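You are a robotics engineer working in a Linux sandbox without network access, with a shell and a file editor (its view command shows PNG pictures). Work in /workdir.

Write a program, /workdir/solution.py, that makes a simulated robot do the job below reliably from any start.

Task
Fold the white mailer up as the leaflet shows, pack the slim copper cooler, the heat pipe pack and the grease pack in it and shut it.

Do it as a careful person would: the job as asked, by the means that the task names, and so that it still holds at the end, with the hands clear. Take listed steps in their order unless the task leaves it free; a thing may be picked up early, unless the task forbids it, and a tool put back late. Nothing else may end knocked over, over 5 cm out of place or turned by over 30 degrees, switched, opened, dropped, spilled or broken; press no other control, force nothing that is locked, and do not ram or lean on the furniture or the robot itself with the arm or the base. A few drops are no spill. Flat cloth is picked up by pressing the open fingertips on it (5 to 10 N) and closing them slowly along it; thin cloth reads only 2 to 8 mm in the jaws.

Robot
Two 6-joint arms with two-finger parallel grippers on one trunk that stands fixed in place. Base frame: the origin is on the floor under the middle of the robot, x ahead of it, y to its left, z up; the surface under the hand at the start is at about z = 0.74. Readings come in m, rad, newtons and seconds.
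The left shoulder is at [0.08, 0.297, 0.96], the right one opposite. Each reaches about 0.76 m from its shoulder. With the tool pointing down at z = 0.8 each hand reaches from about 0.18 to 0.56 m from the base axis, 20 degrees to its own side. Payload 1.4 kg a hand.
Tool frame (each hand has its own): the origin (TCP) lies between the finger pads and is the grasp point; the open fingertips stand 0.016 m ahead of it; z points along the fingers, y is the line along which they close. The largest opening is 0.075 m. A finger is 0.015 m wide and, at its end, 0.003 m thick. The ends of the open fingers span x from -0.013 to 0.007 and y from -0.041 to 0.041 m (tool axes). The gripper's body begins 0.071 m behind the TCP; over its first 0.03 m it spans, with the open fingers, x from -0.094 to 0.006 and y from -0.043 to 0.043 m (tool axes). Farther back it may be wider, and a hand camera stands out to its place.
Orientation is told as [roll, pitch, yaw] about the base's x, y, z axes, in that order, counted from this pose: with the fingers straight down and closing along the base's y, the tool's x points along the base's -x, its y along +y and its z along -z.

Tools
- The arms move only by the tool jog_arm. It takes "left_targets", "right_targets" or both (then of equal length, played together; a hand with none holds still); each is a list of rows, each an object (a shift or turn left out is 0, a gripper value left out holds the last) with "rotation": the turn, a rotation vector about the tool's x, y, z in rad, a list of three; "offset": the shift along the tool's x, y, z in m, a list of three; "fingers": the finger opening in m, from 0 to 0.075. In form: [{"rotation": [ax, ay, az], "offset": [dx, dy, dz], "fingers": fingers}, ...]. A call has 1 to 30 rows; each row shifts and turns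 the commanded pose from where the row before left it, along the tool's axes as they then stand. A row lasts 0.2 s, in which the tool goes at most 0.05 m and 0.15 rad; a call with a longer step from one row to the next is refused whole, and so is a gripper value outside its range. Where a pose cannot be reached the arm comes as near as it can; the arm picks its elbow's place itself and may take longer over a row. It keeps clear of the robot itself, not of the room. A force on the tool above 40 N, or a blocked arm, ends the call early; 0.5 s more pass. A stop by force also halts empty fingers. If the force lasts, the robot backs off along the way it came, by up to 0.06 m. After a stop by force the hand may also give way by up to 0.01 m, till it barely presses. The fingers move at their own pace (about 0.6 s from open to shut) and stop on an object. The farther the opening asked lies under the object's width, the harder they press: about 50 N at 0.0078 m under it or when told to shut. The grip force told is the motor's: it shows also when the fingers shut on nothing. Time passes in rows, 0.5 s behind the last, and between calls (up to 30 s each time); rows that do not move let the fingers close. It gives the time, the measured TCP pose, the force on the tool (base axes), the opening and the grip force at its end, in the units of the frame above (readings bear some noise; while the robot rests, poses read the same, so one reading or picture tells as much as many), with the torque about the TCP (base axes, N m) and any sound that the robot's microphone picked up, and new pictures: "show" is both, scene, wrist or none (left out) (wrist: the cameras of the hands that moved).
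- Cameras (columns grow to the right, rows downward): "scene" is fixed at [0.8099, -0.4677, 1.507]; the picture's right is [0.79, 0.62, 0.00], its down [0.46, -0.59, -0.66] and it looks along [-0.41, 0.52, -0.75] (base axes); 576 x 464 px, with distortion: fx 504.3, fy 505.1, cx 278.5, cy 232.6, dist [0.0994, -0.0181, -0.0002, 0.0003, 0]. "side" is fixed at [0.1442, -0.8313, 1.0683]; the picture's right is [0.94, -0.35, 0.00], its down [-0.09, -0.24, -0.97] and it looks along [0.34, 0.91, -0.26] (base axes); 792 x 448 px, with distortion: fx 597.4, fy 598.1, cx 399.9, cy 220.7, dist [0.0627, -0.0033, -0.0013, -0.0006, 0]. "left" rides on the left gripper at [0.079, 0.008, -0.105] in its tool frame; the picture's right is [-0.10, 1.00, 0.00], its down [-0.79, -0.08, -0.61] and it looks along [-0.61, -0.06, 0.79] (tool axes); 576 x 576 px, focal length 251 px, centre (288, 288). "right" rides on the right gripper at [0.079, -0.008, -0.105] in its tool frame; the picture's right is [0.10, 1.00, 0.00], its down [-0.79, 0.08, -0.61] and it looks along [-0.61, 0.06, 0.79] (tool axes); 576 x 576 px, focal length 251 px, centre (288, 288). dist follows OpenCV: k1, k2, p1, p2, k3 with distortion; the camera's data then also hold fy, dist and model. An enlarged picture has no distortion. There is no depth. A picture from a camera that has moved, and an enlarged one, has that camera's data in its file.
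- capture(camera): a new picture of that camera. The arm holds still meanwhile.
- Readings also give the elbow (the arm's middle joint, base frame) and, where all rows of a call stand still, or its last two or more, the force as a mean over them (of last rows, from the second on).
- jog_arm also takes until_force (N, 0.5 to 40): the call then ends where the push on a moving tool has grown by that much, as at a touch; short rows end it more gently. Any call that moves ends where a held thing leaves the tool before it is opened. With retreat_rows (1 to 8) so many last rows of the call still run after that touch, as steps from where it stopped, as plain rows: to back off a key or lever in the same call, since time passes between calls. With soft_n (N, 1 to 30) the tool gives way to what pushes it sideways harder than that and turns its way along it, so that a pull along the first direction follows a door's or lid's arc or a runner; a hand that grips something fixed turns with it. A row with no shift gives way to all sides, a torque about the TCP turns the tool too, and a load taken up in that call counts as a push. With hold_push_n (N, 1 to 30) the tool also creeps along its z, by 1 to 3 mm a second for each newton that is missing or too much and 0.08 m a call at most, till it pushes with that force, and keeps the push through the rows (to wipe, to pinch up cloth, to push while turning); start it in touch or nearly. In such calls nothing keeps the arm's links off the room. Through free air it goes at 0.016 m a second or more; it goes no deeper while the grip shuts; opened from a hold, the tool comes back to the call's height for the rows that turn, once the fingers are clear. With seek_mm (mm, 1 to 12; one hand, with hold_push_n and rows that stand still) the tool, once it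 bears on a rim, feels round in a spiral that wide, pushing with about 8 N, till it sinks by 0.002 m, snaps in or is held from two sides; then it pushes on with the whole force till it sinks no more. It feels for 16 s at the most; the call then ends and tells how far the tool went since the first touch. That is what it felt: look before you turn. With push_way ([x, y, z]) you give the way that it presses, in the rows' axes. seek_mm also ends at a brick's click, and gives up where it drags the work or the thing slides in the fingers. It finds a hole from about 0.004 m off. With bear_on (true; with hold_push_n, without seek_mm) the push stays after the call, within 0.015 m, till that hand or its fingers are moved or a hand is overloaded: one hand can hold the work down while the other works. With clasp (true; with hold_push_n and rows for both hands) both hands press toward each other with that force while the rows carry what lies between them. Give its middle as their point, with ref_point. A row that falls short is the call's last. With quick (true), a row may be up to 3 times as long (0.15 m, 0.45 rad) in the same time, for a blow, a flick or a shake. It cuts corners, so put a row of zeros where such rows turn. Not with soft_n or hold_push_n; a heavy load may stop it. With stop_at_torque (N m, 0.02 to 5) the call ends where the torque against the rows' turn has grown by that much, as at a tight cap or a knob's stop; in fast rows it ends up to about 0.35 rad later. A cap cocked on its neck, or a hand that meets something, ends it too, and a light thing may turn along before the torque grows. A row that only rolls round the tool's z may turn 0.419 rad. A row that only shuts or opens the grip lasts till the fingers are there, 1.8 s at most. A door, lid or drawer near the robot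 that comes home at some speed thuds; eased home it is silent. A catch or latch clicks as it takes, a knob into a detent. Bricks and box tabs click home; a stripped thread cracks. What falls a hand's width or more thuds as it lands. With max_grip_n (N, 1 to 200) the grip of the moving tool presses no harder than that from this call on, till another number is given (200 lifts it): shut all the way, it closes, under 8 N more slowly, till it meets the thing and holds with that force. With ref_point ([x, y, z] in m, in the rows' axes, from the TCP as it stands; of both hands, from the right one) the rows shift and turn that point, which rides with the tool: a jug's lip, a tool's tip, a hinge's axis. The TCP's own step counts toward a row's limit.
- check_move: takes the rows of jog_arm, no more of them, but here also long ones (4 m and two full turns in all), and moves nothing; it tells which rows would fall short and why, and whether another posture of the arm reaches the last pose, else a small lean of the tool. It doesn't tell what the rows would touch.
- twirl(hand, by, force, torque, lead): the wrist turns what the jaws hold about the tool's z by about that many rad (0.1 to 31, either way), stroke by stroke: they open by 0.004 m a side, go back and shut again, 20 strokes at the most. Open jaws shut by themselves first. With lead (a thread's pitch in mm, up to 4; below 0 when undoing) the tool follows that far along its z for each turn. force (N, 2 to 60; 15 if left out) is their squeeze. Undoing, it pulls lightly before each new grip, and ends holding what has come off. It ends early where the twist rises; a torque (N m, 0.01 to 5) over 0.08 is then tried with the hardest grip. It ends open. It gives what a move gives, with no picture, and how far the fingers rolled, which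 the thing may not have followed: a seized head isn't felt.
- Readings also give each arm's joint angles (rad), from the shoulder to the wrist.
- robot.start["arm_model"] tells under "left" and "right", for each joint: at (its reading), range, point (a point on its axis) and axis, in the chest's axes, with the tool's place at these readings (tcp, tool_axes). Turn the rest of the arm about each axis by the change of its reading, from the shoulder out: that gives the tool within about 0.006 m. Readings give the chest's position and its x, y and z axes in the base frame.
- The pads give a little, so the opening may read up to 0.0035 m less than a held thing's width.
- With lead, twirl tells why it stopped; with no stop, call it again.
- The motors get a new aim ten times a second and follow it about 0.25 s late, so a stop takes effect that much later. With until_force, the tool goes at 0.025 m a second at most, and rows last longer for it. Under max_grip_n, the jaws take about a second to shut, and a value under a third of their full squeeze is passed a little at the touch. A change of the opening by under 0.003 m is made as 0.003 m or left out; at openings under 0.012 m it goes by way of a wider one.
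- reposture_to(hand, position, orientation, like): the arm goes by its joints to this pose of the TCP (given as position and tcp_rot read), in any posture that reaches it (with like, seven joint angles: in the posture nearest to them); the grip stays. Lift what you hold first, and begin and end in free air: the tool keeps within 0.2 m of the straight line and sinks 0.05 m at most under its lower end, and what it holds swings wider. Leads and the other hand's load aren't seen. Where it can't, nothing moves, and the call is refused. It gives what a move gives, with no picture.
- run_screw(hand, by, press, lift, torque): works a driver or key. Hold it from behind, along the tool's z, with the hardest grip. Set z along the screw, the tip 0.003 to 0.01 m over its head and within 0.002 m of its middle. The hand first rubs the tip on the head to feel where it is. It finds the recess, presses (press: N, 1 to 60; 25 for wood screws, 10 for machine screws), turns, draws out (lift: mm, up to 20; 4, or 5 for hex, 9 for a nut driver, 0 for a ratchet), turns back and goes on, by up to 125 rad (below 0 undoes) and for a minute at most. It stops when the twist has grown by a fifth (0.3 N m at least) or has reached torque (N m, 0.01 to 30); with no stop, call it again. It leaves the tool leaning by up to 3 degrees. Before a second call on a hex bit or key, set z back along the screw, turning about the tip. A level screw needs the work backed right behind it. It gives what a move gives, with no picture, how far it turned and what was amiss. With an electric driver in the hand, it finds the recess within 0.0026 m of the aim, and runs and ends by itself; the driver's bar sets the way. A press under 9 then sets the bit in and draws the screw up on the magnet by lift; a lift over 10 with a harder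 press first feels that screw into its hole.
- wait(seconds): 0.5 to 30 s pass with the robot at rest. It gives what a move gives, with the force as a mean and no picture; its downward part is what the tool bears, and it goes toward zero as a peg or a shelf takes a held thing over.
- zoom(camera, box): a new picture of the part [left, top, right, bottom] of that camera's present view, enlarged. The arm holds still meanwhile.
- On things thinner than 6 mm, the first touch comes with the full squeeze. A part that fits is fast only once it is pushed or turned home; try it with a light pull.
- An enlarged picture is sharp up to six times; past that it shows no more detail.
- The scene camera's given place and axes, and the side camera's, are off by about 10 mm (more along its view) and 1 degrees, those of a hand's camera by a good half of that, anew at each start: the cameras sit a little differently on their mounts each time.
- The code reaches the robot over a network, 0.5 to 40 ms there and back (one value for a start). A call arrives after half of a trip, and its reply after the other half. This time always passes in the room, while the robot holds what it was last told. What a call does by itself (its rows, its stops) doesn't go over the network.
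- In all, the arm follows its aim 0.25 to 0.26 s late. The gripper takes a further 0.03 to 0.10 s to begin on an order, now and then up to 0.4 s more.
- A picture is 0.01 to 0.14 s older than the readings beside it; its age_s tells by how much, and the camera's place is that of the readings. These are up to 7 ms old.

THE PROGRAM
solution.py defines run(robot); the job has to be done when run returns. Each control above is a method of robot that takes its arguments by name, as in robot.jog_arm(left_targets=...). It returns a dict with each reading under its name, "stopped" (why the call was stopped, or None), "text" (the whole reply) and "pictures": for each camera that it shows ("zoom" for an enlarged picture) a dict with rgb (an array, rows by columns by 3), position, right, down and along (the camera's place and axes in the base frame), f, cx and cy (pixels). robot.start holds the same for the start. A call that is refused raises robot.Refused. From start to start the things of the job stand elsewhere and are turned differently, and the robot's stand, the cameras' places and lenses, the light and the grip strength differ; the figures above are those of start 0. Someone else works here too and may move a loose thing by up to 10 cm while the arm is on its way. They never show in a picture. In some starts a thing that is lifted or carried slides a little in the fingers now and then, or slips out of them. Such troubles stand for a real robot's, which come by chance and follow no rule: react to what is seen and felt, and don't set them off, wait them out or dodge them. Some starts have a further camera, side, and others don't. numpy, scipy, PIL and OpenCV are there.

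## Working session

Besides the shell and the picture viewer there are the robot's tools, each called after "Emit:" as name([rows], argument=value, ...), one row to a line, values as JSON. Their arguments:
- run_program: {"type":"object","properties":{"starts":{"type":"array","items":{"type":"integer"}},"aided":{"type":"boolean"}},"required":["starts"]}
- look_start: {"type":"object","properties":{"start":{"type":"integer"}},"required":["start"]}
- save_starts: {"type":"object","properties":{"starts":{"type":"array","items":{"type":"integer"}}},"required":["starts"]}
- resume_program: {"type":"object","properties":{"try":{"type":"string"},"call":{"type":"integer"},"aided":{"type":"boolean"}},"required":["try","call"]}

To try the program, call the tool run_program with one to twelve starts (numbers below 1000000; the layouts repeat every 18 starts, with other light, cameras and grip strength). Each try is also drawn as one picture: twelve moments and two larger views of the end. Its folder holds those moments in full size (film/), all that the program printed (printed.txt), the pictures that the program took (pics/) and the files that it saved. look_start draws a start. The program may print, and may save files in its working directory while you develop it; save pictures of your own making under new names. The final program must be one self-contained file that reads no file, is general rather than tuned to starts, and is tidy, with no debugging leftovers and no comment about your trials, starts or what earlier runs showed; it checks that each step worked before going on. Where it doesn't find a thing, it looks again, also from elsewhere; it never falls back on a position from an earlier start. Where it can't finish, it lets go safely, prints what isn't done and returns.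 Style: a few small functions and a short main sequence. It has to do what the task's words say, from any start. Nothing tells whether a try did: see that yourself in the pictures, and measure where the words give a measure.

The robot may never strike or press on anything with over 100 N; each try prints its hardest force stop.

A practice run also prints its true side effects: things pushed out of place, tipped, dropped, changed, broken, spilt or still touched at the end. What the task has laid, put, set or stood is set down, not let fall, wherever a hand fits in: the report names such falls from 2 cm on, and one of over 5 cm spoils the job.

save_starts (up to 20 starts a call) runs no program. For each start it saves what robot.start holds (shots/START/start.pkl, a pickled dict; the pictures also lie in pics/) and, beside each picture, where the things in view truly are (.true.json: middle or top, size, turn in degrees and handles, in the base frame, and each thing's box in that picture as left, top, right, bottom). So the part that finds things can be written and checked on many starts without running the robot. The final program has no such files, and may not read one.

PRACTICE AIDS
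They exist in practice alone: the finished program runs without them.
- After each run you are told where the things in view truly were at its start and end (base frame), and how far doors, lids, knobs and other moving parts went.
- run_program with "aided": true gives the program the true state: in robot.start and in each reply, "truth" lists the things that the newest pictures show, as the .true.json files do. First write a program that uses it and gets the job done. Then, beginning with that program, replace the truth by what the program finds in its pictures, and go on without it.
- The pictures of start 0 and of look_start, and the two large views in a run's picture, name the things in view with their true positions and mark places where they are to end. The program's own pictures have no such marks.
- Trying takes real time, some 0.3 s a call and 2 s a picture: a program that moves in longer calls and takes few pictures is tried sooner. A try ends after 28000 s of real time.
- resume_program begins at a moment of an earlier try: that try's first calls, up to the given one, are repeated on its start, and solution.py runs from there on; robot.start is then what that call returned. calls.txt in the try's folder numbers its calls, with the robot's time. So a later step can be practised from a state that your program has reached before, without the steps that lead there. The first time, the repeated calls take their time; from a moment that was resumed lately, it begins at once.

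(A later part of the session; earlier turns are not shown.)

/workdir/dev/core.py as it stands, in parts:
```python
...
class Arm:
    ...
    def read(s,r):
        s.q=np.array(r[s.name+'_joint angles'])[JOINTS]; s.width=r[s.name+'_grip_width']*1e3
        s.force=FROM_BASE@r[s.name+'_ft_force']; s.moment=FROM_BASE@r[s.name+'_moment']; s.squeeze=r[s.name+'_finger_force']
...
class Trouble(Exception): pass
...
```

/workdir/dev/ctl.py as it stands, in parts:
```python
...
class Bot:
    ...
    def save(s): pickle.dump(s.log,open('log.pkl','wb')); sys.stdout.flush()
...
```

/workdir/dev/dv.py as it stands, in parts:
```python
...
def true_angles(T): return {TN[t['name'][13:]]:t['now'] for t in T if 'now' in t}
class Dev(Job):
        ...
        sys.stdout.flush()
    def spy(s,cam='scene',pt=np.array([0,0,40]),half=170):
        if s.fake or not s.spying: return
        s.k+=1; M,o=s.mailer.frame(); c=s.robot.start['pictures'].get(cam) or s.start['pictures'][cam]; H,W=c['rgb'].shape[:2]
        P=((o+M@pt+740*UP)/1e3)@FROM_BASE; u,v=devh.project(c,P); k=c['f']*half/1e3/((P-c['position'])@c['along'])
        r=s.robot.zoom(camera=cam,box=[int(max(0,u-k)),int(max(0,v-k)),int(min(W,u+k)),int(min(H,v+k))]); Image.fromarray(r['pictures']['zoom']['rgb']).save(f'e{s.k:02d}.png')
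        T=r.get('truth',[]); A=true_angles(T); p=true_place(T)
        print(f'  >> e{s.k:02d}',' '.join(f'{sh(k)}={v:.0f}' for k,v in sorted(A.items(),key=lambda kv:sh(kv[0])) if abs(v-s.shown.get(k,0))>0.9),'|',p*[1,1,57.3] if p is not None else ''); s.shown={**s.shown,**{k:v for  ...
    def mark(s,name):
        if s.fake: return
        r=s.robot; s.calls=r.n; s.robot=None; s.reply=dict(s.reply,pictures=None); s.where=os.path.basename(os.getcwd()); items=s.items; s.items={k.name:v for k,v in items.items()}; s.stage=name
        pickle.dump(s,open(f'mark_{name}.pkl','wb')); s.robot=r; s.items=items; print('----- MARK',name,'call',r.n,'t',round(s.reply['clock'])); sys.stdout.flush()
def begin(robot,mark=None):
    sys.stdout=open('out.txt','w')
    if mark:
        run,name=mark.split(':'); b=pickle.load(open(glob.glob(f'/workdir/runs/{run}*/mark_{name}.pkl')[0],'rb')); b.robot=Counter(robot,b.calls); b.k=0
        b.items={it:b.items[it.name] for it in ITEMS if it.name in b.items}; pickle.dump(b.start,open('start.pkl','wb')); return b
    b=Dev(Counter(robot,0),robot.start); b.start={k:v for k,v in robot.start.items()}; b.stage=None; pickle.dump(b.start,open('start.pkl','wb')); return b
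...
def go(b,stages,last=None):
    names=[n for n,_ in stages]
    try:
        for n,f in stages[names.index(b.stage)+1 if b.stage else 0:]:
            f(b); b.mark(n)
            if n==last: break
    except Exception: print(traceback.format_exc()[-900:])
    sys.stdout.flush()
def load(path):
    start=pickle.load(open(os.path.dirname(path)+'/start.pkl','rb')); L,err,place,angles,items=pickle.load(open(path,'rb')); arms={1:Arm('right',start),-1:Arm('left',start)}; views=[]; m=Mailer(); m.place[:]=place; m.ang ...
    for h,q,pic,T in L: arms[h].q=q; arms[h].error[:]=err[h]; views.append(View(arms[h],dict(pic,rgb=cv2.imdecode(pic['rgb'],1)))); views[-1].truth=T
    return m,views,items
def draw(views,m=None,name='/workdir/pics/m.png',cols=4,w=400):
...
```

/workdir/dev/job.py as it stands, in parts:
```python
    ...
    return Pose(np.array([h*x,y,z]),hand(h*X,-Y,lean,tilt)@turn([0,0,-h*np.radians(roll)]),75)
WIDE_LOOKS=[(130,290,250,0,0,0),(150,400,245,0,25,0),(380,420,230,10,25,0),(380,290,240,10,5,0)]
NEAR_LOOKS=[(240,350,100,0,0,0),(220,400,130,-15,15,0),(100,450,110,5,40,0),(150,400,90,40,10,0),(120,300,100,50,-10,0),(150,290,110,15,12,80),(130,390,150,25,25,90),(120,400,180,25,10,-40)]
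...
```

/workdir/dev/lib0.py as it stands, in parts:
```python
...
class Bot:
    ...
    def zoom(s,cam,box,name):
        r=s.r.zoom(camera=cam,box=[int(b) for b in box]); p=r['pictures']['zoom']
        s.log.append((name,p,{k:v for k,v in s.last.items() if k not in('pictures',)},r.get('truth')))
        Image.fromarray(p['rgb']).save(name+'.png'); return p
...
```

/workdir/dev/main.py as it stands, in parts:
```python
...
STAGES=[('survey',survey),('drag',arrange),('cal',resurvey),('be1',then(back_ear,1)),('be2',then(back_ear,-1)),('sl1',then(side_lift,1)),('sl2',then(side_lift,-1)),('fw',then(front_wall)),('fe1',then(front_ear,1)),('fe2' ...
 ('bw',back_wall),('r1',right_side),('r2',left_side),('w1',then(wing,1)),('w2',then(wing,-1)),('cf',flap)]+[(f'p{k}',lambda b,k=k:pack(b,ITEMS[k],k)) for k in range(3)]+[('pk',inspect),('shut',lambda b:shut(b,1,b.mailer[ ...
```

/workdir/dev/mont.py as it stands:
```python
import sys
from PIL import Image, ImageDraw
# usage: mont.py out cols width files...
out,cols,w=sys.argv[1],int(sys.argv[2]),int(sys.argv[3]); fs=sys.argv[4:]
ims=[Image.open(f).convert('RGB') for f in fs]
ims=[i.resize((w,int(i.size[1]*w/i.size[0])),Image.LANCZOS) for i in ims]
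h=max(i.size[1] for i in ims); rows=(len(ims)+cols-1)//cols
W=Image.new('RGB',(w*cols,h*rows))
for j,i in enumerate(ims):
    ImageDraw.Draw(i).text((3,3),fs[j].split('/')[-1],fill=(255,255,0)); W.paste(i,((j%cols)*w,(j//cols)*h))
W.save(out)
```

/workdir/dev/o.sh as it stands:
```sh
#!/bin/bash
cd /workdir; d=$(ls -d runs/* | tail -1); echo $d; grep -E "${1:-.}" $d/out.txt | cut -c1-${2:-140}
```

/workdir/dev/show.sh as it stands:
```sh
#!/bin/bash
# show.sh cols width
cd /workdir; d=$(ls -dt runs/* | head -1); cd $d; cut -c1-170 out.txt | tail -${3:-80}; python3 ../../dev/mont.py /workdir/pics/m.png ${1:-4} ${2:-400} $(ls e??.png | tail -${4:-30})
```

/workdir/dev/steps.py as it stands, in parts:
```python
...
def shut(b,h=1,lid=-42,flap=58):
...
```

```bash
cd /workdir; dev/o.sh . 200
```

```text
runs/073_start4
   UNREACHABLE 1 [130 290 250] 7.7 [32. 11. 86. 81. 90. 32.]
   UNREACHABLE -1 [-130  290  250] 7.5 [32. 11. 86. 81. 90. 32.]
survey 0.88 [-13.5 345.8  -0.5] [90.2 91.6 91.6 92.1 92.6] 0.9520792722547109
  >> n01 t=41 place-true [ -0.5 -13.2  -0.5] 
   slim copper cooler 89 [-322.  450.   37.]
   heat pipe pack 75 [296.  433.5  58.5]
   grease pack 39 [-235.   616.5   97. ]
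   edge 208.0
----- MARK survey call 60 t 41
goal [  0. 364.   0.]
  pick heat pipe pack 1 20 79 [297.  434.5  58.5] [1. 1. 0.]
   width 35.5
  park heat pipe pack [400. 430. -90.]
----- MARK parked call 88 t 71
  aim [  2.7 367.6   0.1]
   stroke (array([191.4, 344. ,   2. ]), array([207.7, 368. ,   2. ]), array([ 1.4, -2.6,  0. ])) (array([-218.5,  347.6,    2. ]), array([-202.3,  367.3,    2. ]), array([ 0.9, -8. ,  0. ]))
blank 1.66 [  0.4 359.5   0.1] [97.9 97.9]
  >> n03 t=87 place-true [ -0.6 -15.5   0.1] 
  aim [ -0.1 364.9  -0. ]
   stroke (array([205.4, 359.6,   2. ]), array([204.9, 364.9,   2. ]), array([-2. ,  7.2,  0. ])) (array([-204.6,  359.3,    2. ]), array([-205.1,  364.9,    2. ]), array([-2.3, -3.7,  0. ]))
blank 1.67 [  0.  360.4  -0.2] [96.9 97.9]
  >> n04 t=105 place-true [  0.  -15.6  -0.2] 
----- MARK drag call 126 t 105
survey 1.25 [  0.  360.9  -0.1] [90.6 90.8 90.9 91.8 92.4] 0.9477101845522897
  >> n05 t=145 place-true [  0.  -15.1  -0.1] 
   slim copper cooler 90 [-321.   449.5   37. ]
   heat pipe pack 76 [398.5 425.5  90. ]
   grease pack 41 [-234.5  615.5   97. ]
   edge 208.0
----- MARK cal call 186 t 145
```

```bash
cd /workdir; cat > dev/sol.sh <<'E'
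#!/bin/bash
# sol.sh mark last [code]
cat > /workdir/solution.py <<F
import sys; sys.path.insert(0,'/workdir/dev')
from dv import *
from main import *
def run(robot):
    b=begin(robot,'$1'); ${3:-pass}
    go(b,STAGES,'$2')
F
cd /workdir; python -c "import solution"; [ -n "$1" ] && grep "MARK ${1#*:} " runs/${1%:*}*/out.txt
E
chmod +x dev/sol.sh; sed -i 's/(130,290,250,0,0,0)/(130,290,240,0,2,0)/' dev/job.py; dev/sol.sh 073:cal end
```

```text
----- MARK cal call 186 t 145
```

Emit:
resume_program(try="073_start4", call=186, aided=true)

```text
start 4: the program ran to its end; ended at 898 s after 759 calls; force stops 0; side effects: parcel flap is still touched; picture: runs/074_start4/film.png
truly, at the start (base frame, m): white mailer middle [0.359, 0.013, 0.741], turned -90.0 degrees; slim copper cooler middle [0.464, 0.322, 0.748], turned 128.0 degrees; white mailer inside top [0.363, 0.013, 0.743], turned -90.0 degrees; heat pipe pack middle [0.448, -0.297, 0.748], turned -32.0 degrees; grease pack middle [0.633, 0.233, 0.748], turned -173.0 degrees; white mailer right outer wall middle [0.358, -0.115, 0.741], turned to -0.0 degrees (shut 90.0, open 0.0); white mailer right front ear middle [0.269, -0.101, 0.741], turned to -0.0 degrees (shut 90.0, open 0.0); white mailer right wall top middle [0.358, -0.152, 0.741], turned to 0.0 degrees (shut 90.0, open 0.0); white mailer right inner wall middle [0.358, -0.189, 0.741], turned to 0.0 degrees (shut 90.0, open 0.0); white mailer right back ear middle [0.448, -0.103, 0.741], turned to 0.0 degrees (shut 90.0, open 0.0); white mailer front wall middle [0.269, 0.014, 0.741], turned to 0.0 degrees (shut 90.0, open 0.0); white mailer back wall middle [0.45, 0.012, 0.741], turned to -0.0 degrees (shut 90.0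, open 0.0); white mailer right lid wing middle [0.538, -0.096, 0.741], turned to 0.0 degrees (shut 90.0, open 0.0); white mailer left front ear middle [0.271, 0.129, 0.741], turned to -0.0 degrees (shut 90.0, open 0.0); white mailer lid middle [0.539, 0.011, 0.741], turned to -0.0 degrees (shut 90.0, open 0.0); white mailer left outer wall middle [0.361, 0.14, 0.741], turned to -0.0 degrees (shut 90.0, open 0.0)
truly, at the end (base frame, m): white mailer middle [0.41, -0.267, 0.741], turned -88.0 degrees; slim copper cooler middle [0.408, -0.266, 0.751], turned 91.0 degrees; white mailer inside top [0.414, -0.267, 0.743], turned -88.0 degrees; heat pipe pack middle [0.416, -0.269, 0.767], turned 90.0 degrees; grease pack middle [0.414, -0.26, 0.783], turned 90.0 degrees; white mailer tuck flap middle [0.397, -0.267, 0.892], turned to 101.0 degrees (shut 90.0, open 0.0); white mailer left lid wing middle [0.419, -0.183, 0.849], turned to 86.5 degrees (shut 90.0, open 0.0); white mailer left wall top middle [0.407, -0.177, 0.809], turned to 93.7 degrees (shut 90.0, open 0.0); white mailer lid middle [0.444, -0.266, 0.86], turned to 24.2 degrees (shut 90.0, open 0.0); white mailer left front ear middle [0.376, -0.178, 0.774], turned to 89.5 degrees (shut 90.0, open 0.0); white mailer left inner wall middle [0.407, -0.181, 0.776], turned to 85.7 degrees (shut 90.0, open 0.0); white mailer left outer wall middle [0.407, -0.174, 0.776], turned to 89.6 degrees (shut 90.0, open 0.0); white mailer front wall middle [0.353, -0.269, 0.775], turned to 89.4 degrees (shut 90.0, open 0.0); white mailer left back ear middle [0.439, -0.176, 0.774], turned to 89.5 degrees (shut 90.0, open 0.0); white mailer right lid wing middle [0.423, -0.35, 0.849], turned to 86.4 degrees (shut 90.0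, open 0.0); white mailer back wall middle [0.466, -0.266, 0.776], turned to 89.7 degrees (shut 90.0, open 0.0)
truly, parts that move: white mailer right outer wall turns from 90 (shut) to 0 (open) degrees: -0 at the start, -0 to 90.6 on the way, 89.6 at the end; white mailer right front ear turns from 90 (shut) to 0 (open) degrees: -0 at the start, -69.2 to 150.3 on the way, 89.5 at the end; white mailer right wall top turns from 90 (shut) to 0 (open) degrees: 0 at the start, -0.1 to 96.5 on the way, 82 at the end; white mailer right inner wall turns from 90 (shut) to 0 (open) degrees: 0 at the start, 0 to 111.1 on the way, 97.4 at the end; white mailer right back ear turns from 90 (shut) to 0 (open) degrees: 0 at the start, 0 to 157 on the way, 89.5 at the end; white mailer front wall turns from 90 (shut) to 0 (open) degrees: 0 at the start, 0 to 158.4 on the way, 89.4 at the end; white mailer back wall turns from 90 (shut) to 0 (open) degrees: -0 at the start, -0 to 91.1 on the way, 89.7 at the end; white mailer right lid wing turns from 90 (shut) to 0 (open) degrees: 0 at the start, 0 to 148.7 on the way, 86.4 at the end
```

```bash
cd /workdir; dev/o.sh . 200 | grep -v "lean\|extra"
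```

```text
runs/074_start4
inspect [0.3 0.3 1. ] [97.4 97.9 98.1 98.1]
  >> n01 t=174 place-true [  0.3 -14.8  -0.2] be+=12/11
inspect [0.1 0.7 0.1] [ 95.1  98.4  98.8 100. ]
  >> n02 t=207 place-true [ -0.6 -14.1  -0.1] be+=92/93
----- MARK be1 call 249 t 207
inspect [-0.7 -1.4 -1.9] [94.1 99.5 98.8 98.7]
  >> n03 t=238 place-true [  0.7 -14.5   0. ] be-=12/12
inspect [-0.1  0.1  0. ] [95.7 96.2 98.9 98.3]
  >> n04 t=271 place-true [  0.6 -14.4   0. ] be-=92/92 i-=0/-4
----- MARK be2 call 314 t 271
inspect [ 1.3 -1.9  0.6] [96.6 96.2 98.8 98.2]
  >> n05 t=303 place-true [ -0.1 -15.3  -0.3] i+=9/14 i-=0/-5 t+=0/-6
----- MARK sl1 call 350 t 303
inspect [-1.  -2.7 -1.2] [97.1 97.1 98.8 98.8]
  >> n06 t=334 place-true [  0.9 -15.   -0.5] i+=9/16 i-=9/12 t+=0/-8 t-=-0/-4
----- MARK sl2 call 384 t 334
   UNREACHABLE 1 [ 72. 266. 105.] 4.0 [ 41.  45.  77.  81.  68. -53.]
inspect [-0.1  0.9 -0.3] [97.1 95.6 99.4 97.6]
  >> n07 t=373 place-true [ -0.2 -14.1   0.2] F=16/15 i+=9/18 i-=9/14 t+=0/-10 t-=-0/-5
inspect [1.8 0.4 0.9] [92.2 97.  98.6 96.8]
  >> n08 t=413 place-true [ -0.4 -14.7   0.1] F=92/91 fe+=-36/-0 fe-=-36/-0 i+=9/19 i-=9/15 t+=0/-10 t-=-0/-7
----- MARK fw call 466 t 413
inspect [-0.1  0.4  0. ] [93.6 94.7 94.6 96.6]
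  >> n09 t=448 place-true [ -0.5 -14.3   0.2] F=84/81 fe+=87/91 fe-=-36/2 i+=9/19 i-=9/16 t+=0/-11 t-=-0/-8
----- MARK fe1 call 499 t 448
inspect [3.  0.8 0.1] [94.4 94.9 94.  94.5]
  >> n10 t=482 place-true [  0.5 -14.5   0.2] fe+=87/92 fe-=86/91 i+=9/19 i-=9/17 t+=0/-11 t-=-0/-9
----- MARK fe2 call 532 t 482
----- MARK bw call 576 t 517
inspect [ 1.5 -0.6 -0.8] [92. 88.]
  >> n11 t=526 place-true [  0.1 -15.1   0.4] B=86/83 Fl=0/-6 L=-0/4 be-=91/95 fe-=86/91 i+=9/21 i-=9/16 t-=-0/-11
   SOUND click, click
----- MARK r1 call 616 t 558
inspect [-2.2  2.9  0.3] [94.9 88.1]
  >> n12 t=575 place-true [ -0.1 -14.2  -0.2] F=88/86 Fl=0/3 be+=90/92 fe+=90/92 i+=98/89 i-=9/18 o+=90/87 t+=82/87
   SOUND click, click
inspect [ 3.4  1.7 -0. ] [69.6 77.9 73.6 80.2]
  >> n13 t=618 place-true [ -0.7 -13.5  -0.3] L=-0/3 be+=90/84 fe-=90/93 i+=98/89 i-=91/91 o-=90/89 t-=88/93 w+=0/4 w-=0/5
----- MARK r2 call 680 t 618
inspect [ 0.1 -0.4 -0.6] [84.3 77.7 77.6 85.7]
  >> n14 t=663 place-true [ -0.7 -13.9  -0.9] Fl=-7/-4 L=1/6 be+=90/81 fe-=90/93 i+=98/89 i-=86/87 t-=93/99 w+=86/84 w-=0/5
----- MARK w1 call 717 t 663
inspect [ 0.9  0.5 -0.4] [83.1 86.7 77.3 78.9]
  >> n15 t=708 place-true [  0.2 -14.4  -0.2] Fl=-9/-10 L=1/4 be+=90/82 fe-=90/94 i+=97/89 t+=82/79 t-=93/102 w-=86/86
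----- MARK w2 call 754 t 708
inspect [-1.3  1.8 -0.5] [82.  83.8 72.6 73.5]
  >> n16 t=749 place-true [ -0.1 -14.6  -0.8] be+=90/82 be-=90/84 fe-=90/94 i+=97/88 i-=86/81 t+=82/75 t-=93/105 w+=86/81 w-=86/81
----- MARK cf call 787 t 749
  pick slim copper cooler -1 20 55 [-320.  450.   36.] [ 1.   0.5 -1. ]
   width 49.8
  packed True
----- MARK p0 call 819 t 776
  pick heat pipe pack 1 20 78 [399. 426.  90.] [0.5 0.5 0. ]
   width 35.3
  packed True
----- MARK p1 call 851 t 803
  pick grease pack -1 20 47 [-233.5  629.    97. ] [ 1.  13.5  0. ]
  pick grease pack -1 30 58 [-235.   627.5   97. ] [-1.5 -1.5  0. ]
   width 27.400000000000002
  packed True
----- MARK p2 call 889 t 835
inspect [ 0.6 -0.8  0.6] [82.6 80.  85.  74. ]
  >> n21 t=844 place-true [  0.6 -13.4  -0.2] be+=90/83 be-=90/83 fe-=90/94 i+=97/88 i-=86/78 t+=82/75 t-=93/107 w+=86/82 w-=86/81
----- MARK pk call 899 t 844
   STOPPED stopped in row 13 (right hand): the held thing left the tool; the commanded pose is now the measured one
----- MARK shut call 935 t 890
inspect [-19.2  10.8   4.6] [0 0 0 0]
  >> n22 t=898 place-true [-276.6  -15.6   -6.6] B=90/90 Fl=101/90 L=24/90 be-=90/83 fe-=90/94 i-=86/78 t-=94/107 w+=86/82 w-=86/81
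----- MARK end call 945 t 898
```

```bash
cd /workdir/dev; python -c "
from dv import *
m,V,_=load('../runs/074_start4/n21_inspect.pkl'); print(m['lid'],m['flap'],true_angles([t for v in V for t in v.truth]).get('lid')); draw(V,m)
"; ls ../runs/074_start4/film; python mont.py ../pics/f.png 4 400 $(ls ../runs/074_start4/film/* | tail -4); python -c "
from PIL import Image
a=Image.open('/workdir/pics/m.png');b=Image.open('/workdir/pics/f.png');W=Image.new('RGB',(1600,a.size[1]+b.size[1]));W.paste(a,(0,0));W.paste(b,(0,a.size[1]));W.save('/workdir/pics/m.png')"; tail -48 ../runs/074_start4/calls.txt | cut -c1-100 | grep -v check_move | head -22; grep -A12 "MARK pk" ../runs/074_start4/out.txt | cut -c1-100
```

```text
-41.091346266865976 63.85858191929629 None
00_0s.png
01_40s.png
02_80s.png
03_104s.png
04_144s.png
05_206s.png
06_294s.png
07_413s.png
08_574s.png
09_672s.png
10_788s.png
11_898s.png
898 844.5 s capture
899 844.5 s capture
901 849.7 s jog_arm
903 850.4 s jog_arm
905 852.4 s jog_arm
907 853.9 s jog_arm
909 856.2 s jog_arm
911 858.1 s jog_arm
913 860.1 s jog_arm
915 861.4 s jog_arm
917 862.7 s jog_arm
919 864.0 s jog_arm
921 865.4 s jog_arm
923 867.9 s jog_arm
925 870.2 s jog_arm
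926 874.7 s wait
928 878.2 s jog_arm
930 878.9 s jog_arm
932 881.2 s jog_arm
934 884.9 s jog_arm
935 890.4 s wait
937 892.2 s jog_arm
----- MARK pk call 899 t 844
   extra [-0.2 -0.9  0.5]
   extra [-0.9 -1.3  0.1]
   extra [-2.1 -0.  -0.6]
   extra [-3.2  1.2 -0.8]
   extra [-3.9  1.4 -1.2]
   extra [-3.7 -0.  -2. ]
   extra [-2.7 -2.1 -2.6]
   STOPPED stopped in row 13 (right hand): the held thing left the tool; the commanded pose is now t
----- MARK shut call 935 t 890
inspect [-19.2  10.8   4.6] [0 0 0 0]
  >> n22 t=898 place-true [-276.6  -15.6   -6.6] B=90/90 Fl=101/90 L=24/90 be-=90/83 fe-=90/94 i-=86
----- MARK end call 945 t 898
```

View /workdir/pics/m.png

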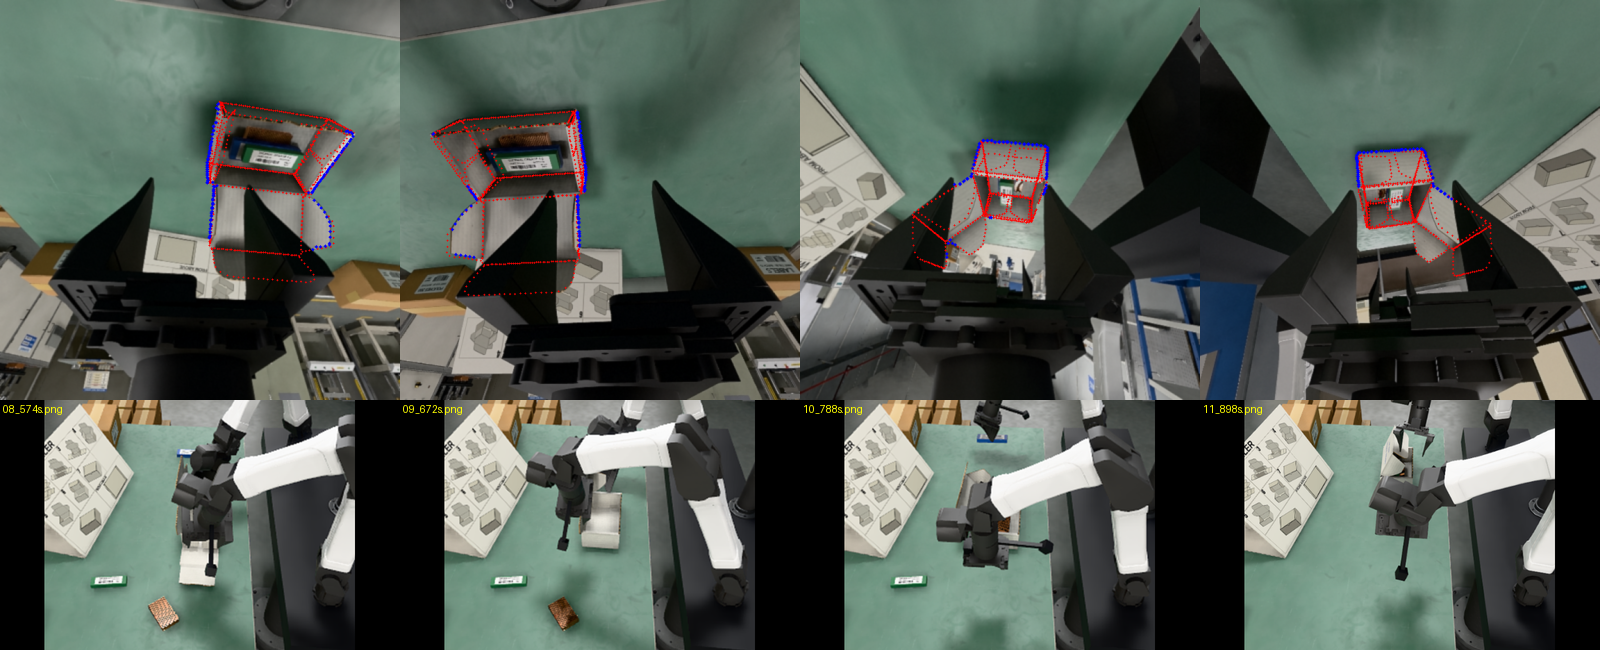

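```bash
cd /workdir; sed -i "s/def spy(s,cam='scene',pt=np.array(\[0,0,40\]),half=170):/def spy(s,pt=np.array([0,10,85]),half=140):/; s/        s.k+=1; M,o=s.mailer.frame(); c=s.robot.start\['pictures'\].get(cam) or s.start\['pictures'\]\[cam\];/        cam=s.spying if s.spying in s.start['pictures'] else 'scene'; s.k+=1; M,o=s.mailer.frame(); c=s.start['pictures'][cam];/" dev/dv.py; dev/sol.sh 074:pk shut "b.spying='side'; b.verbose=True"
```

```text
----- MARK pk call 899 t 844
```

Emit:
resume_program(try="074_start4", call=899, aided=true)

```text
start 4: the program ran to its end; ended at 892 s after 48 calls; force stops 0; side effects: parcel lid is still touched; picture: runs/075_start4/film.png
truly, at the start (base frame, m): white mailer middle [0.359, 0.013, 0.741], turned -90.0 degrees; slim copper cooler middle [0.464, 0.322, 0.748], turned 128.0 degrees; white mailer inside top [0.363, 0.013, 0.743], turned -90.0 degrees; heat pipe pack middle [0.448, -0.297, 0.748], turned -32.0 degrees; grease pack middle [0.633, 0.233, 0.748], turned -173.0 degrees; white mailer right outer wall middle [0.358, -0.115, 0.741], turned to -0.0 degrees (shut 90.0, open 0.0); white mailer right front ear middle [0.269, -0.101, 0.741], turned to -0.0 degrees (shut 90.0, open 0.0); white mailer right wall top middle [0.358, -0.152, 0.741], turned to 0.0 degrees (shut 90.0, open 0.0); white mailer right inner wall middle [0.358, -0.189, 0.741], turned to 0.0 degrees (shut 90.0, open 0.0); white mailer right back ear middle [0.448, -0.103, 0.741], turned to 0.0 degrees (shut 90.0, open 0.0); white mailer front wall middle [0.269, 0.014, 0.741], turned to 0.0 degrees (shut 90.0, open 0.0); white mailer back wall middle [0.45, 0.012, 0.741], turned to -0.0 degrees (shut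 90.0, open 0.0); white mailer right lid wing middle [0.538, -0.096, 0.741], turned to 0.0 degrees (shut 90.0, open 0.0); white mailer left front ear middle [0.271, 0.129, 0.741], turned to -0.0 degrees (shut 90.0, open 0.0); white mailer lid middle [0.539, 0.011, 0.741], turned to -0.0 degrees (shut 90.0, open 0.0); white mailer left outer wall middle [0.361, 0.14, 0.741], turned to -0.0 degrees (shut 90.0, open 0.0)
truly, at the end (base frame, m): white mailer middle [0.39, -0.263, 0.741], turned -76.0 degrees; slim copper cooler middle [0.388, -0.262, 0.751], turned 103.0 degrees; white mailer inside top [0.393, -0.262, 0.743], turned -76.0 degrees; heat pipe pack middle [0.397, -0.263, 0.767], turned 103.0 degrees; grease pack middle [0.393, -0.254, 0.783], turned 103.0 degrees; white mailer tuck flap middle [0.333, -0.277, 0.853], turned to 74.2 degrees (shut 90.0, open 0.0); white mailer lid middle [0.399, -0.261, 0.841], turned to 53.9 degrees (shut 90.0, open 0.0); white mailer right lid wing middle [0.405, -0.345, 0.82], turned to 88.4 degrees (shut 90.0, open 0.0); white mailer left lid wing middle [0.366, -0.184, 0.82], turned to 88.4 degrees (shut 90.0, open 0.0); white mailer front wall middle [0.334, -0.277, 0.775], turned to 89.4 degrees (shut 90.0, open 0.0); white mailer right wall top middle [0.411, -0.351, 0.81], turned to 82.0 degrees (shut 90.0, open 0.0); white mailer left wall top middle [0.368, -0.176, 0.809], turned to 93.8 degrees (shut 90.0, open 0.0); white mailer right front ear middle [0.38, -0.358, 0.774], turned to 89.5 degrees (shut 90.0, open 0.0); white mailer right inner wall middle [0.41, -0.347, 0.777], turned to 97.4 degrees (shut 90.0, open 0.0); white mailer left front ear middle [0.337, -0.183, 0.774], turned to 89.5 degrees (shut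 90.0, open 0.0); white mailer back wall middle [0.444, -0.25, 0.776], turned to 91.1 degrees (shut 90.0, open 0.0)
truly, parts that move: white mailer right outer wall turns from 90 (shut) to 0 (open) degrees: -0 at the start, -0 to 90.6 on the way, 89.6 at the end; white mailer right front ear turns from 90 (shut) to 0 (open) degrees: -0 at the start, -69.2 to 150.3 on the way, 89.5 at the end; white mailer right wall top turns from 90 (shut) to 0 (open) degrees: 0 at the start, -0.1 to 96.5 on the way, 82 at the end; white mailer right inner wall turns from 90 (shut) to 0 (open) degrees: 0 at the start, 0 to 111.1 on the way, 97.4 at the end; white mailer right back ear turns from 90 (shut) to 0 (open) degrees: 0 at the start, 0 to 157 on the way, 89.5 at the end; white mailer front wall turns from 90 (shut) to 0 (open) degrees: 0 at the start, 0 to 158.4 on the way, 89.4 at the end; white mailer back wall turns from 90 (shut) to 0 (open) degrees: -0 at the start, -0 to 91.1 on the way, 91.1 at the end; white mailer right lid wing turns from 90 (shut) to 0 (open) degrees: 0 at the start, 0 to 148.7 on the way, 88.4 at the end
```

```bash
cd /workdir; dev/show.sh 5 320 60 10 | grep -v extra | cut -c1-120
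```

```text
L [-88. -12.  90.] e [-0.7 -0.5 -4. ] F [ 1. -1. -2.] w 0.0/44 t 850
R [ -1. 123. 231.] e [-1.2  2.5  4.1] F [ 8. -9. -4.] w 8.7/0 t 850
L [-88. -12.  72.] e [ 2.7 -2.7 -5.4] F [-2.  1. 19.] w 0.0/45 t 852
R [-20. 141. 194.] e [4.1 0.6 1.1] F [ 8. -9. -3.] w 8.7/0 t 853
  >> e01 B=89 F=89 Fl=58 L=-41 t-=94 | [  7. 377.  -2.]
R [-20.  72. 197.] e [ 3.3  4.3 -1.8] F [-6.  9.  2.] w 17.7/0 t 856
  >> e02 B=90 Fl=67 L=-21 | [  7. 377.  -2.]
R [-20.  14. 178.] e [3.6 3.1 1.8] F [-4.  7.  5.] w 43.3/0 t 858
  >> e03 Fl=89 L=4 | [  7. 377.  -2.]
R [-20. -15. 151.] e [ 4.9 -4.8 -0.7] F [-5.  4.  4.] w 37.2/1 t 860
  >> e04 Fl=99 L=29 w-=87 | [  7. 377.  -2.]
R [-20. -25. 129.] e [ 6.1 -5.3 -2.9] F [ 1. -3.  7.] w 34.4/1 t 862
  >> e05 Fl=114 L=42 w+=88 w-=91 | [  7. 377.  -2.]
R [-20. -30. 112.] e [2.8 1.9 2. ] F [ 1. -2.  7.] w 34.4/0 t 863
  >> e06 Fl=125 | [  7. 377.  -2.]
R [-20. -37.  93.] e [-2.3 11.2  9.8] F [ 2. -0.  6.] w 37.6/2 t 864
  >> e07 Fl=134 L=44 | [  7. 377.  -2.]
R [-20. -42.  72.] e [-6.5 12.2 11.2] F [ 2. -2.  8.] w 46.9/2 t 866
  >> e08 Fl=132 L=50 | [  7. 377.  -2.]
R [-20. -17.  94.] e [-3.7 30.  19. ] F [ 6. -2.  2.] w 70.9/6 t 869
  >> e09 Fl=103 L=33 w-=89 | [  9. 368.  -6.]
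R [-20. -21.  70.] e [-3.5 38.8 24. ] F [ 1.  1. 15.] w 70.9/6 t 871
  >> e10 Fl=115 L=38 w-=91 | [  9. 368.  -6.]
   STOPPED stopped in row 13 (right hand): the held thing left the tool; the commanded pose is now the measured one
R [-20. -21. 162.] e [2.8 5.3 0. ] F [-1.  3. -4.] w 69.9/1 t 880
  >> e11 Fl=74 L=30 w+=87 w-=86 | [ 11. 359.  -9.]
L [-144.  -30.  129.] e [ 5.1 23.9 52.2] F [ 2.  2. -5.] w 0.0/44 t 883
R [270. -20. 130.] e [-5.8  0.3  2.3] F [-0.  1.  4.] w 0.0/44 t 887
L [-270.  -20.  130.] e [ 9.  29.6 25.5] F [ 3. -9. -3.] w 0.0/45 t 887
  >> e12 L=54 w+=88 w-=88 | [263. 390.  14.]
----- MARK shut call 947 t 892
```

View /workdir/pics/m.png

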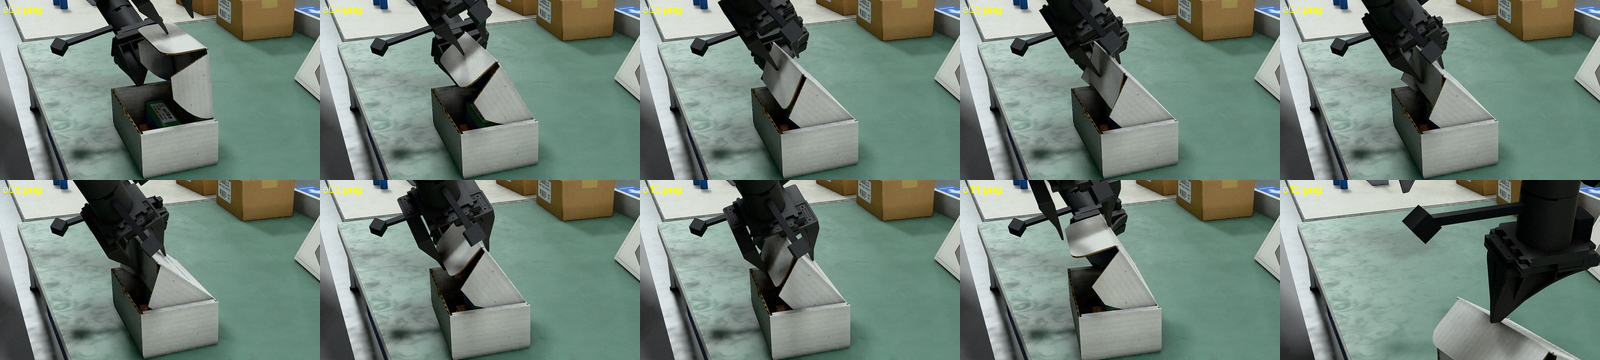

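```bash
cd /workdir; grep -A40 "MARK pk" runs/062_start4/out.txt | grep ">>\|^L" | cut -c1-100 | head -14; python - <<'E'
c=open('/workdir/dev/dv.py').read()
c=c.replace("    def mark(s,name):","""    def peek(s,h,box=(168,168,408,408)):
        s.k+=1; Image.fromarray(s.robot.zoom(camera=s.arm[h].name,box=list(box))['pictures']['zoom']['rgb']).save(f'e{s.k:02d}.png')
    def mark(s,name):""")
open('/workdir/dev/dv.py','w').write(c)
E
cat > solution.py <<'E'
import sys; sys.path.insert(0,'/workdir/dev')
from dv import *
from main import *
def run(robot):
    b=begin(robot,'074:pk'); b.spying='side'; b.verbose=True; spy=b.spy; n=[0]
    def both():
        n[0]+=1
        if n[0] in(1,4,5,7): spy(); b.peek(-1,(208,180,368,340))
        if n[0]==7: sys.stdout.flush(); raise Trouble()
    b.spy=both
    try: shut(b,1,-41,60)
    except Trouble: pass
E
```

```text
L [-88. -20.  90.] e [-1.2 -1.3 -2.9] F [-1. -5.  3.] w 0.0/44 t 534
L [-88. -20.  72.] e [-1.6 -5.5 -2.7] F [ 0.  2. 16.] w 0.0/45 t 535
  >> e05 Fl=58 | ([0.366, 0.01, 0.741], -87.0, 0)
  >> e06 B=91 Fl=65 L=-20 | ([0.366, 0.01, 0.741], -87.0, 0)
  >> e07 Fl=86 L=8 | ([0.366, 0.01, 0.741], -87.0, 0)
  >> e08 Fl=91 L=34 w-=88 | ([0.366, 0.01, 0.741], -87.0, 0)
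  >> e09 Fl=101 L=52 | ([0.366, 0.01, 0.741], -87.0, 0)
  >> e10 Fl=100 L=58 w+=88 w-=90 | ([0.373, 0.014, 0.741], -83.0, 0)
  >> e11 F=91 Fl=101 L=60 i-=88 t-=92 | ([0.378, 0.016, 0.741], -81.0, 0)
  >> e12 Fl=104 L=67 w-=91 | ([0.381, 0.018, 0.741], -79.0, 0)
  >> e13 F=89 i-=87 t-=93 | ([0.376, 0.016, 0.741], -82.0, 0)
  >> e14 Fl=88 L=91 w-=89 | ([0.376, 0.015, 0.741], -82.0, 0)
  >> e15  | ([0.376, 0.015, 0.741], -82.0, 0)
L [-143.  -38.  129.] e [-1.3 -0.7 -0.1] F [ 2.  1. -5.] w 0.0/44 t 566
```

Emit:
resume_program(try="074_start4", call=899)

```text
start 4: the program ran to its end; ended at 865 s after 28 calls; force stops 0; side effects: parcel lid is still touched; parcel flap is still touched; parcel left dust is still touched; parcel left roll is still touched; picture: runs/076_start4/film.png
truly, at the start (base frame, m): white mailer middle [0.359, 0.013, 0.741], turned -90.0 degrees; slim copper cooler middle [0.464, 0.322, 0.748], turned 128.0 degrees; white mailer inside top [0.363, 0.013, 0.743], turned -90.0 degrees; heat pipe pack middle [0.448, -0.297, 0.748], turned -32.0 degrees; grease pack middle [0.633, 0.233, 0.748], turned -173.0 degrees; white mailer right outer wall middle [0.358, -0.115, 0.741], turned to -0.0 degrees (shut 90.0, open 0.0); white mailer right front ear middle [0.269, -0.101, 0.741], turned to -0.0 degrees (shut 90.0, open 0.0); white mailer right wall top middle [0.358, -0.152, 0.741], turned to 0.0 degrees (shut 90.0, open 0.0); white mailer right inner wall middle [0.358, -0.189, 0.741], turned to 0.0 degrees (shut 90.0, open 0.0); white mailer right back ear middle [0.448, -0.103, 0.741], turned to 0.0 degrees (shut 90.0, open 0.0); white mailer front wall middle [0.269, 0.014, 0.741], turned to 0.0 degrees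 (shut 90.0, open 0.0); white mailer back wall middle [0.45, 0.012, 0.741], turned to -0.0 degrees (shut 90.0, open 0.0); white mailer right lid wing middle [0.538, -0.096, 0.741], turned to 0.0 degrees (shut 90.0, open 0.0); white mailer left front ear middle [0.271, 0.129, 0.741], turned to -0.0 degrees (shut 90.0, open 0.0); white mailer lid middle [0.539, 0.011, 0.741], turned to -0.0 degrees (shut 90.0, open 0.0); white mailer left outer wall middle [0.361, 0.14, 0.741], turned to -0.0 degrees (shut 90.0, open 0.0)
truly, at the end (base frame, m): white mailer middle [0.377, -0.007, 0.741], turned -92.0 degrees; slim copper cooler middle [0.377, -0.006, 0.751], turned 88.0 degrees; heat pipe pack middle [0.385, -0.008, 0.767], turned 87.0 degrees; grease pack middle [0.383, 0.001, 0.783], turned 88.0 degrees; white mailer left wall top middle [0.38, 0.082, 0.809], turned to 94.1 degrees (shut 90.0, open 0.0); white mailer tuck flap middle [0.355, -0.006, 0.857], turned to 131.8 degrees (shut 90.0, open 0.0); white mailer left lid wing middle [0.38, 0.075, 0.831], turned to 90.6 degrees (shut 90.0, open 0.0); white mailer lid middle [0.395, -0.008, 0.848], turned to 45.0 degrees (shut 90.0, open 0.0); white mailer left outer wall middle [0.38, 0.086, 0.776], turned to 90.4 degrees (shut 90.0, open 0.0); white mailer left inner wall middle [0.38, 0.079, 0.775], turned to 86.3 degrees (shut 90.0, open 0.0); white mailer left front ear middle [0.348, 0.084, 0.774], turned to 90.0 degrees (shut 90.0, open 0.0); white mailer left back ear middle [0.412, 0.082, 0.774], turned to 90.0 degrees (shut 90.0, open 0.0); white mailer front wall middle [0.32, -0.005, 0.775], turned to 89.3 degrees (shut 90.0, open 0.0); white mailer right lid wing middle [0.375, -0.09, 0.831], turned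 to 88.2 degrees (shut 90.0, open 0.0); white mailer back wall middle [0.434, -0.009, 0.776], turned to 89.9 degrees (shut 90.0, open 0.0); white mailer right wall top middle [0.374, -0.097, 0.81], turned to 82.0 degrees (shut 90.0, open 0.0)
truly, parts that move: white mailer right outer wall turns from 90 (shut) to 0 (open) degrees: -0 at the start, -0 to 89.6 on the way, 89.6 at the end; white mailer right front ear turns from 90 (shut) to 0 (open) degrees: -0 at the start, -0 to 89.5 on the way, 89.5 at the end; white mailer right wall top turns from 90 (shut) to 0 (open) degrees: 0 at the start, 0 to 82 on the way, 82 at the end; white mailer right inner wall turns from 90 (shut) to 0 (open) degrees: 0 at the start, 0 to 97.4 on the way, 97.4 at the end; white mailer right back ear turns from 90 (shut) to 0 (open) degrees: 0 at the start, 0 to 89.5 on the way, 89.5 at the end; white mailer front wall turns from 90 (shut) to 0 (open) degrees: 0 at the start, 0 to 89.3 on the way, 89.3 at the end; white mailer back wall turns from 90 (shut) to 0 (open) degrees: -0 at the start, -0 to 90.1 on the way, 89.9 at the end; white mailer right lid wing turns from 90 (shut) to 0 (open) degrees: 0 at the start, 0 to 88.2 on the way, 88.2 at the end
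```

```bash
cd /workdir; d=$(ls -d runs/* | tail -1); python dev/mont.py pics/m.png 4 400 $d/e0[2468].png
```

```text
(no output)
```

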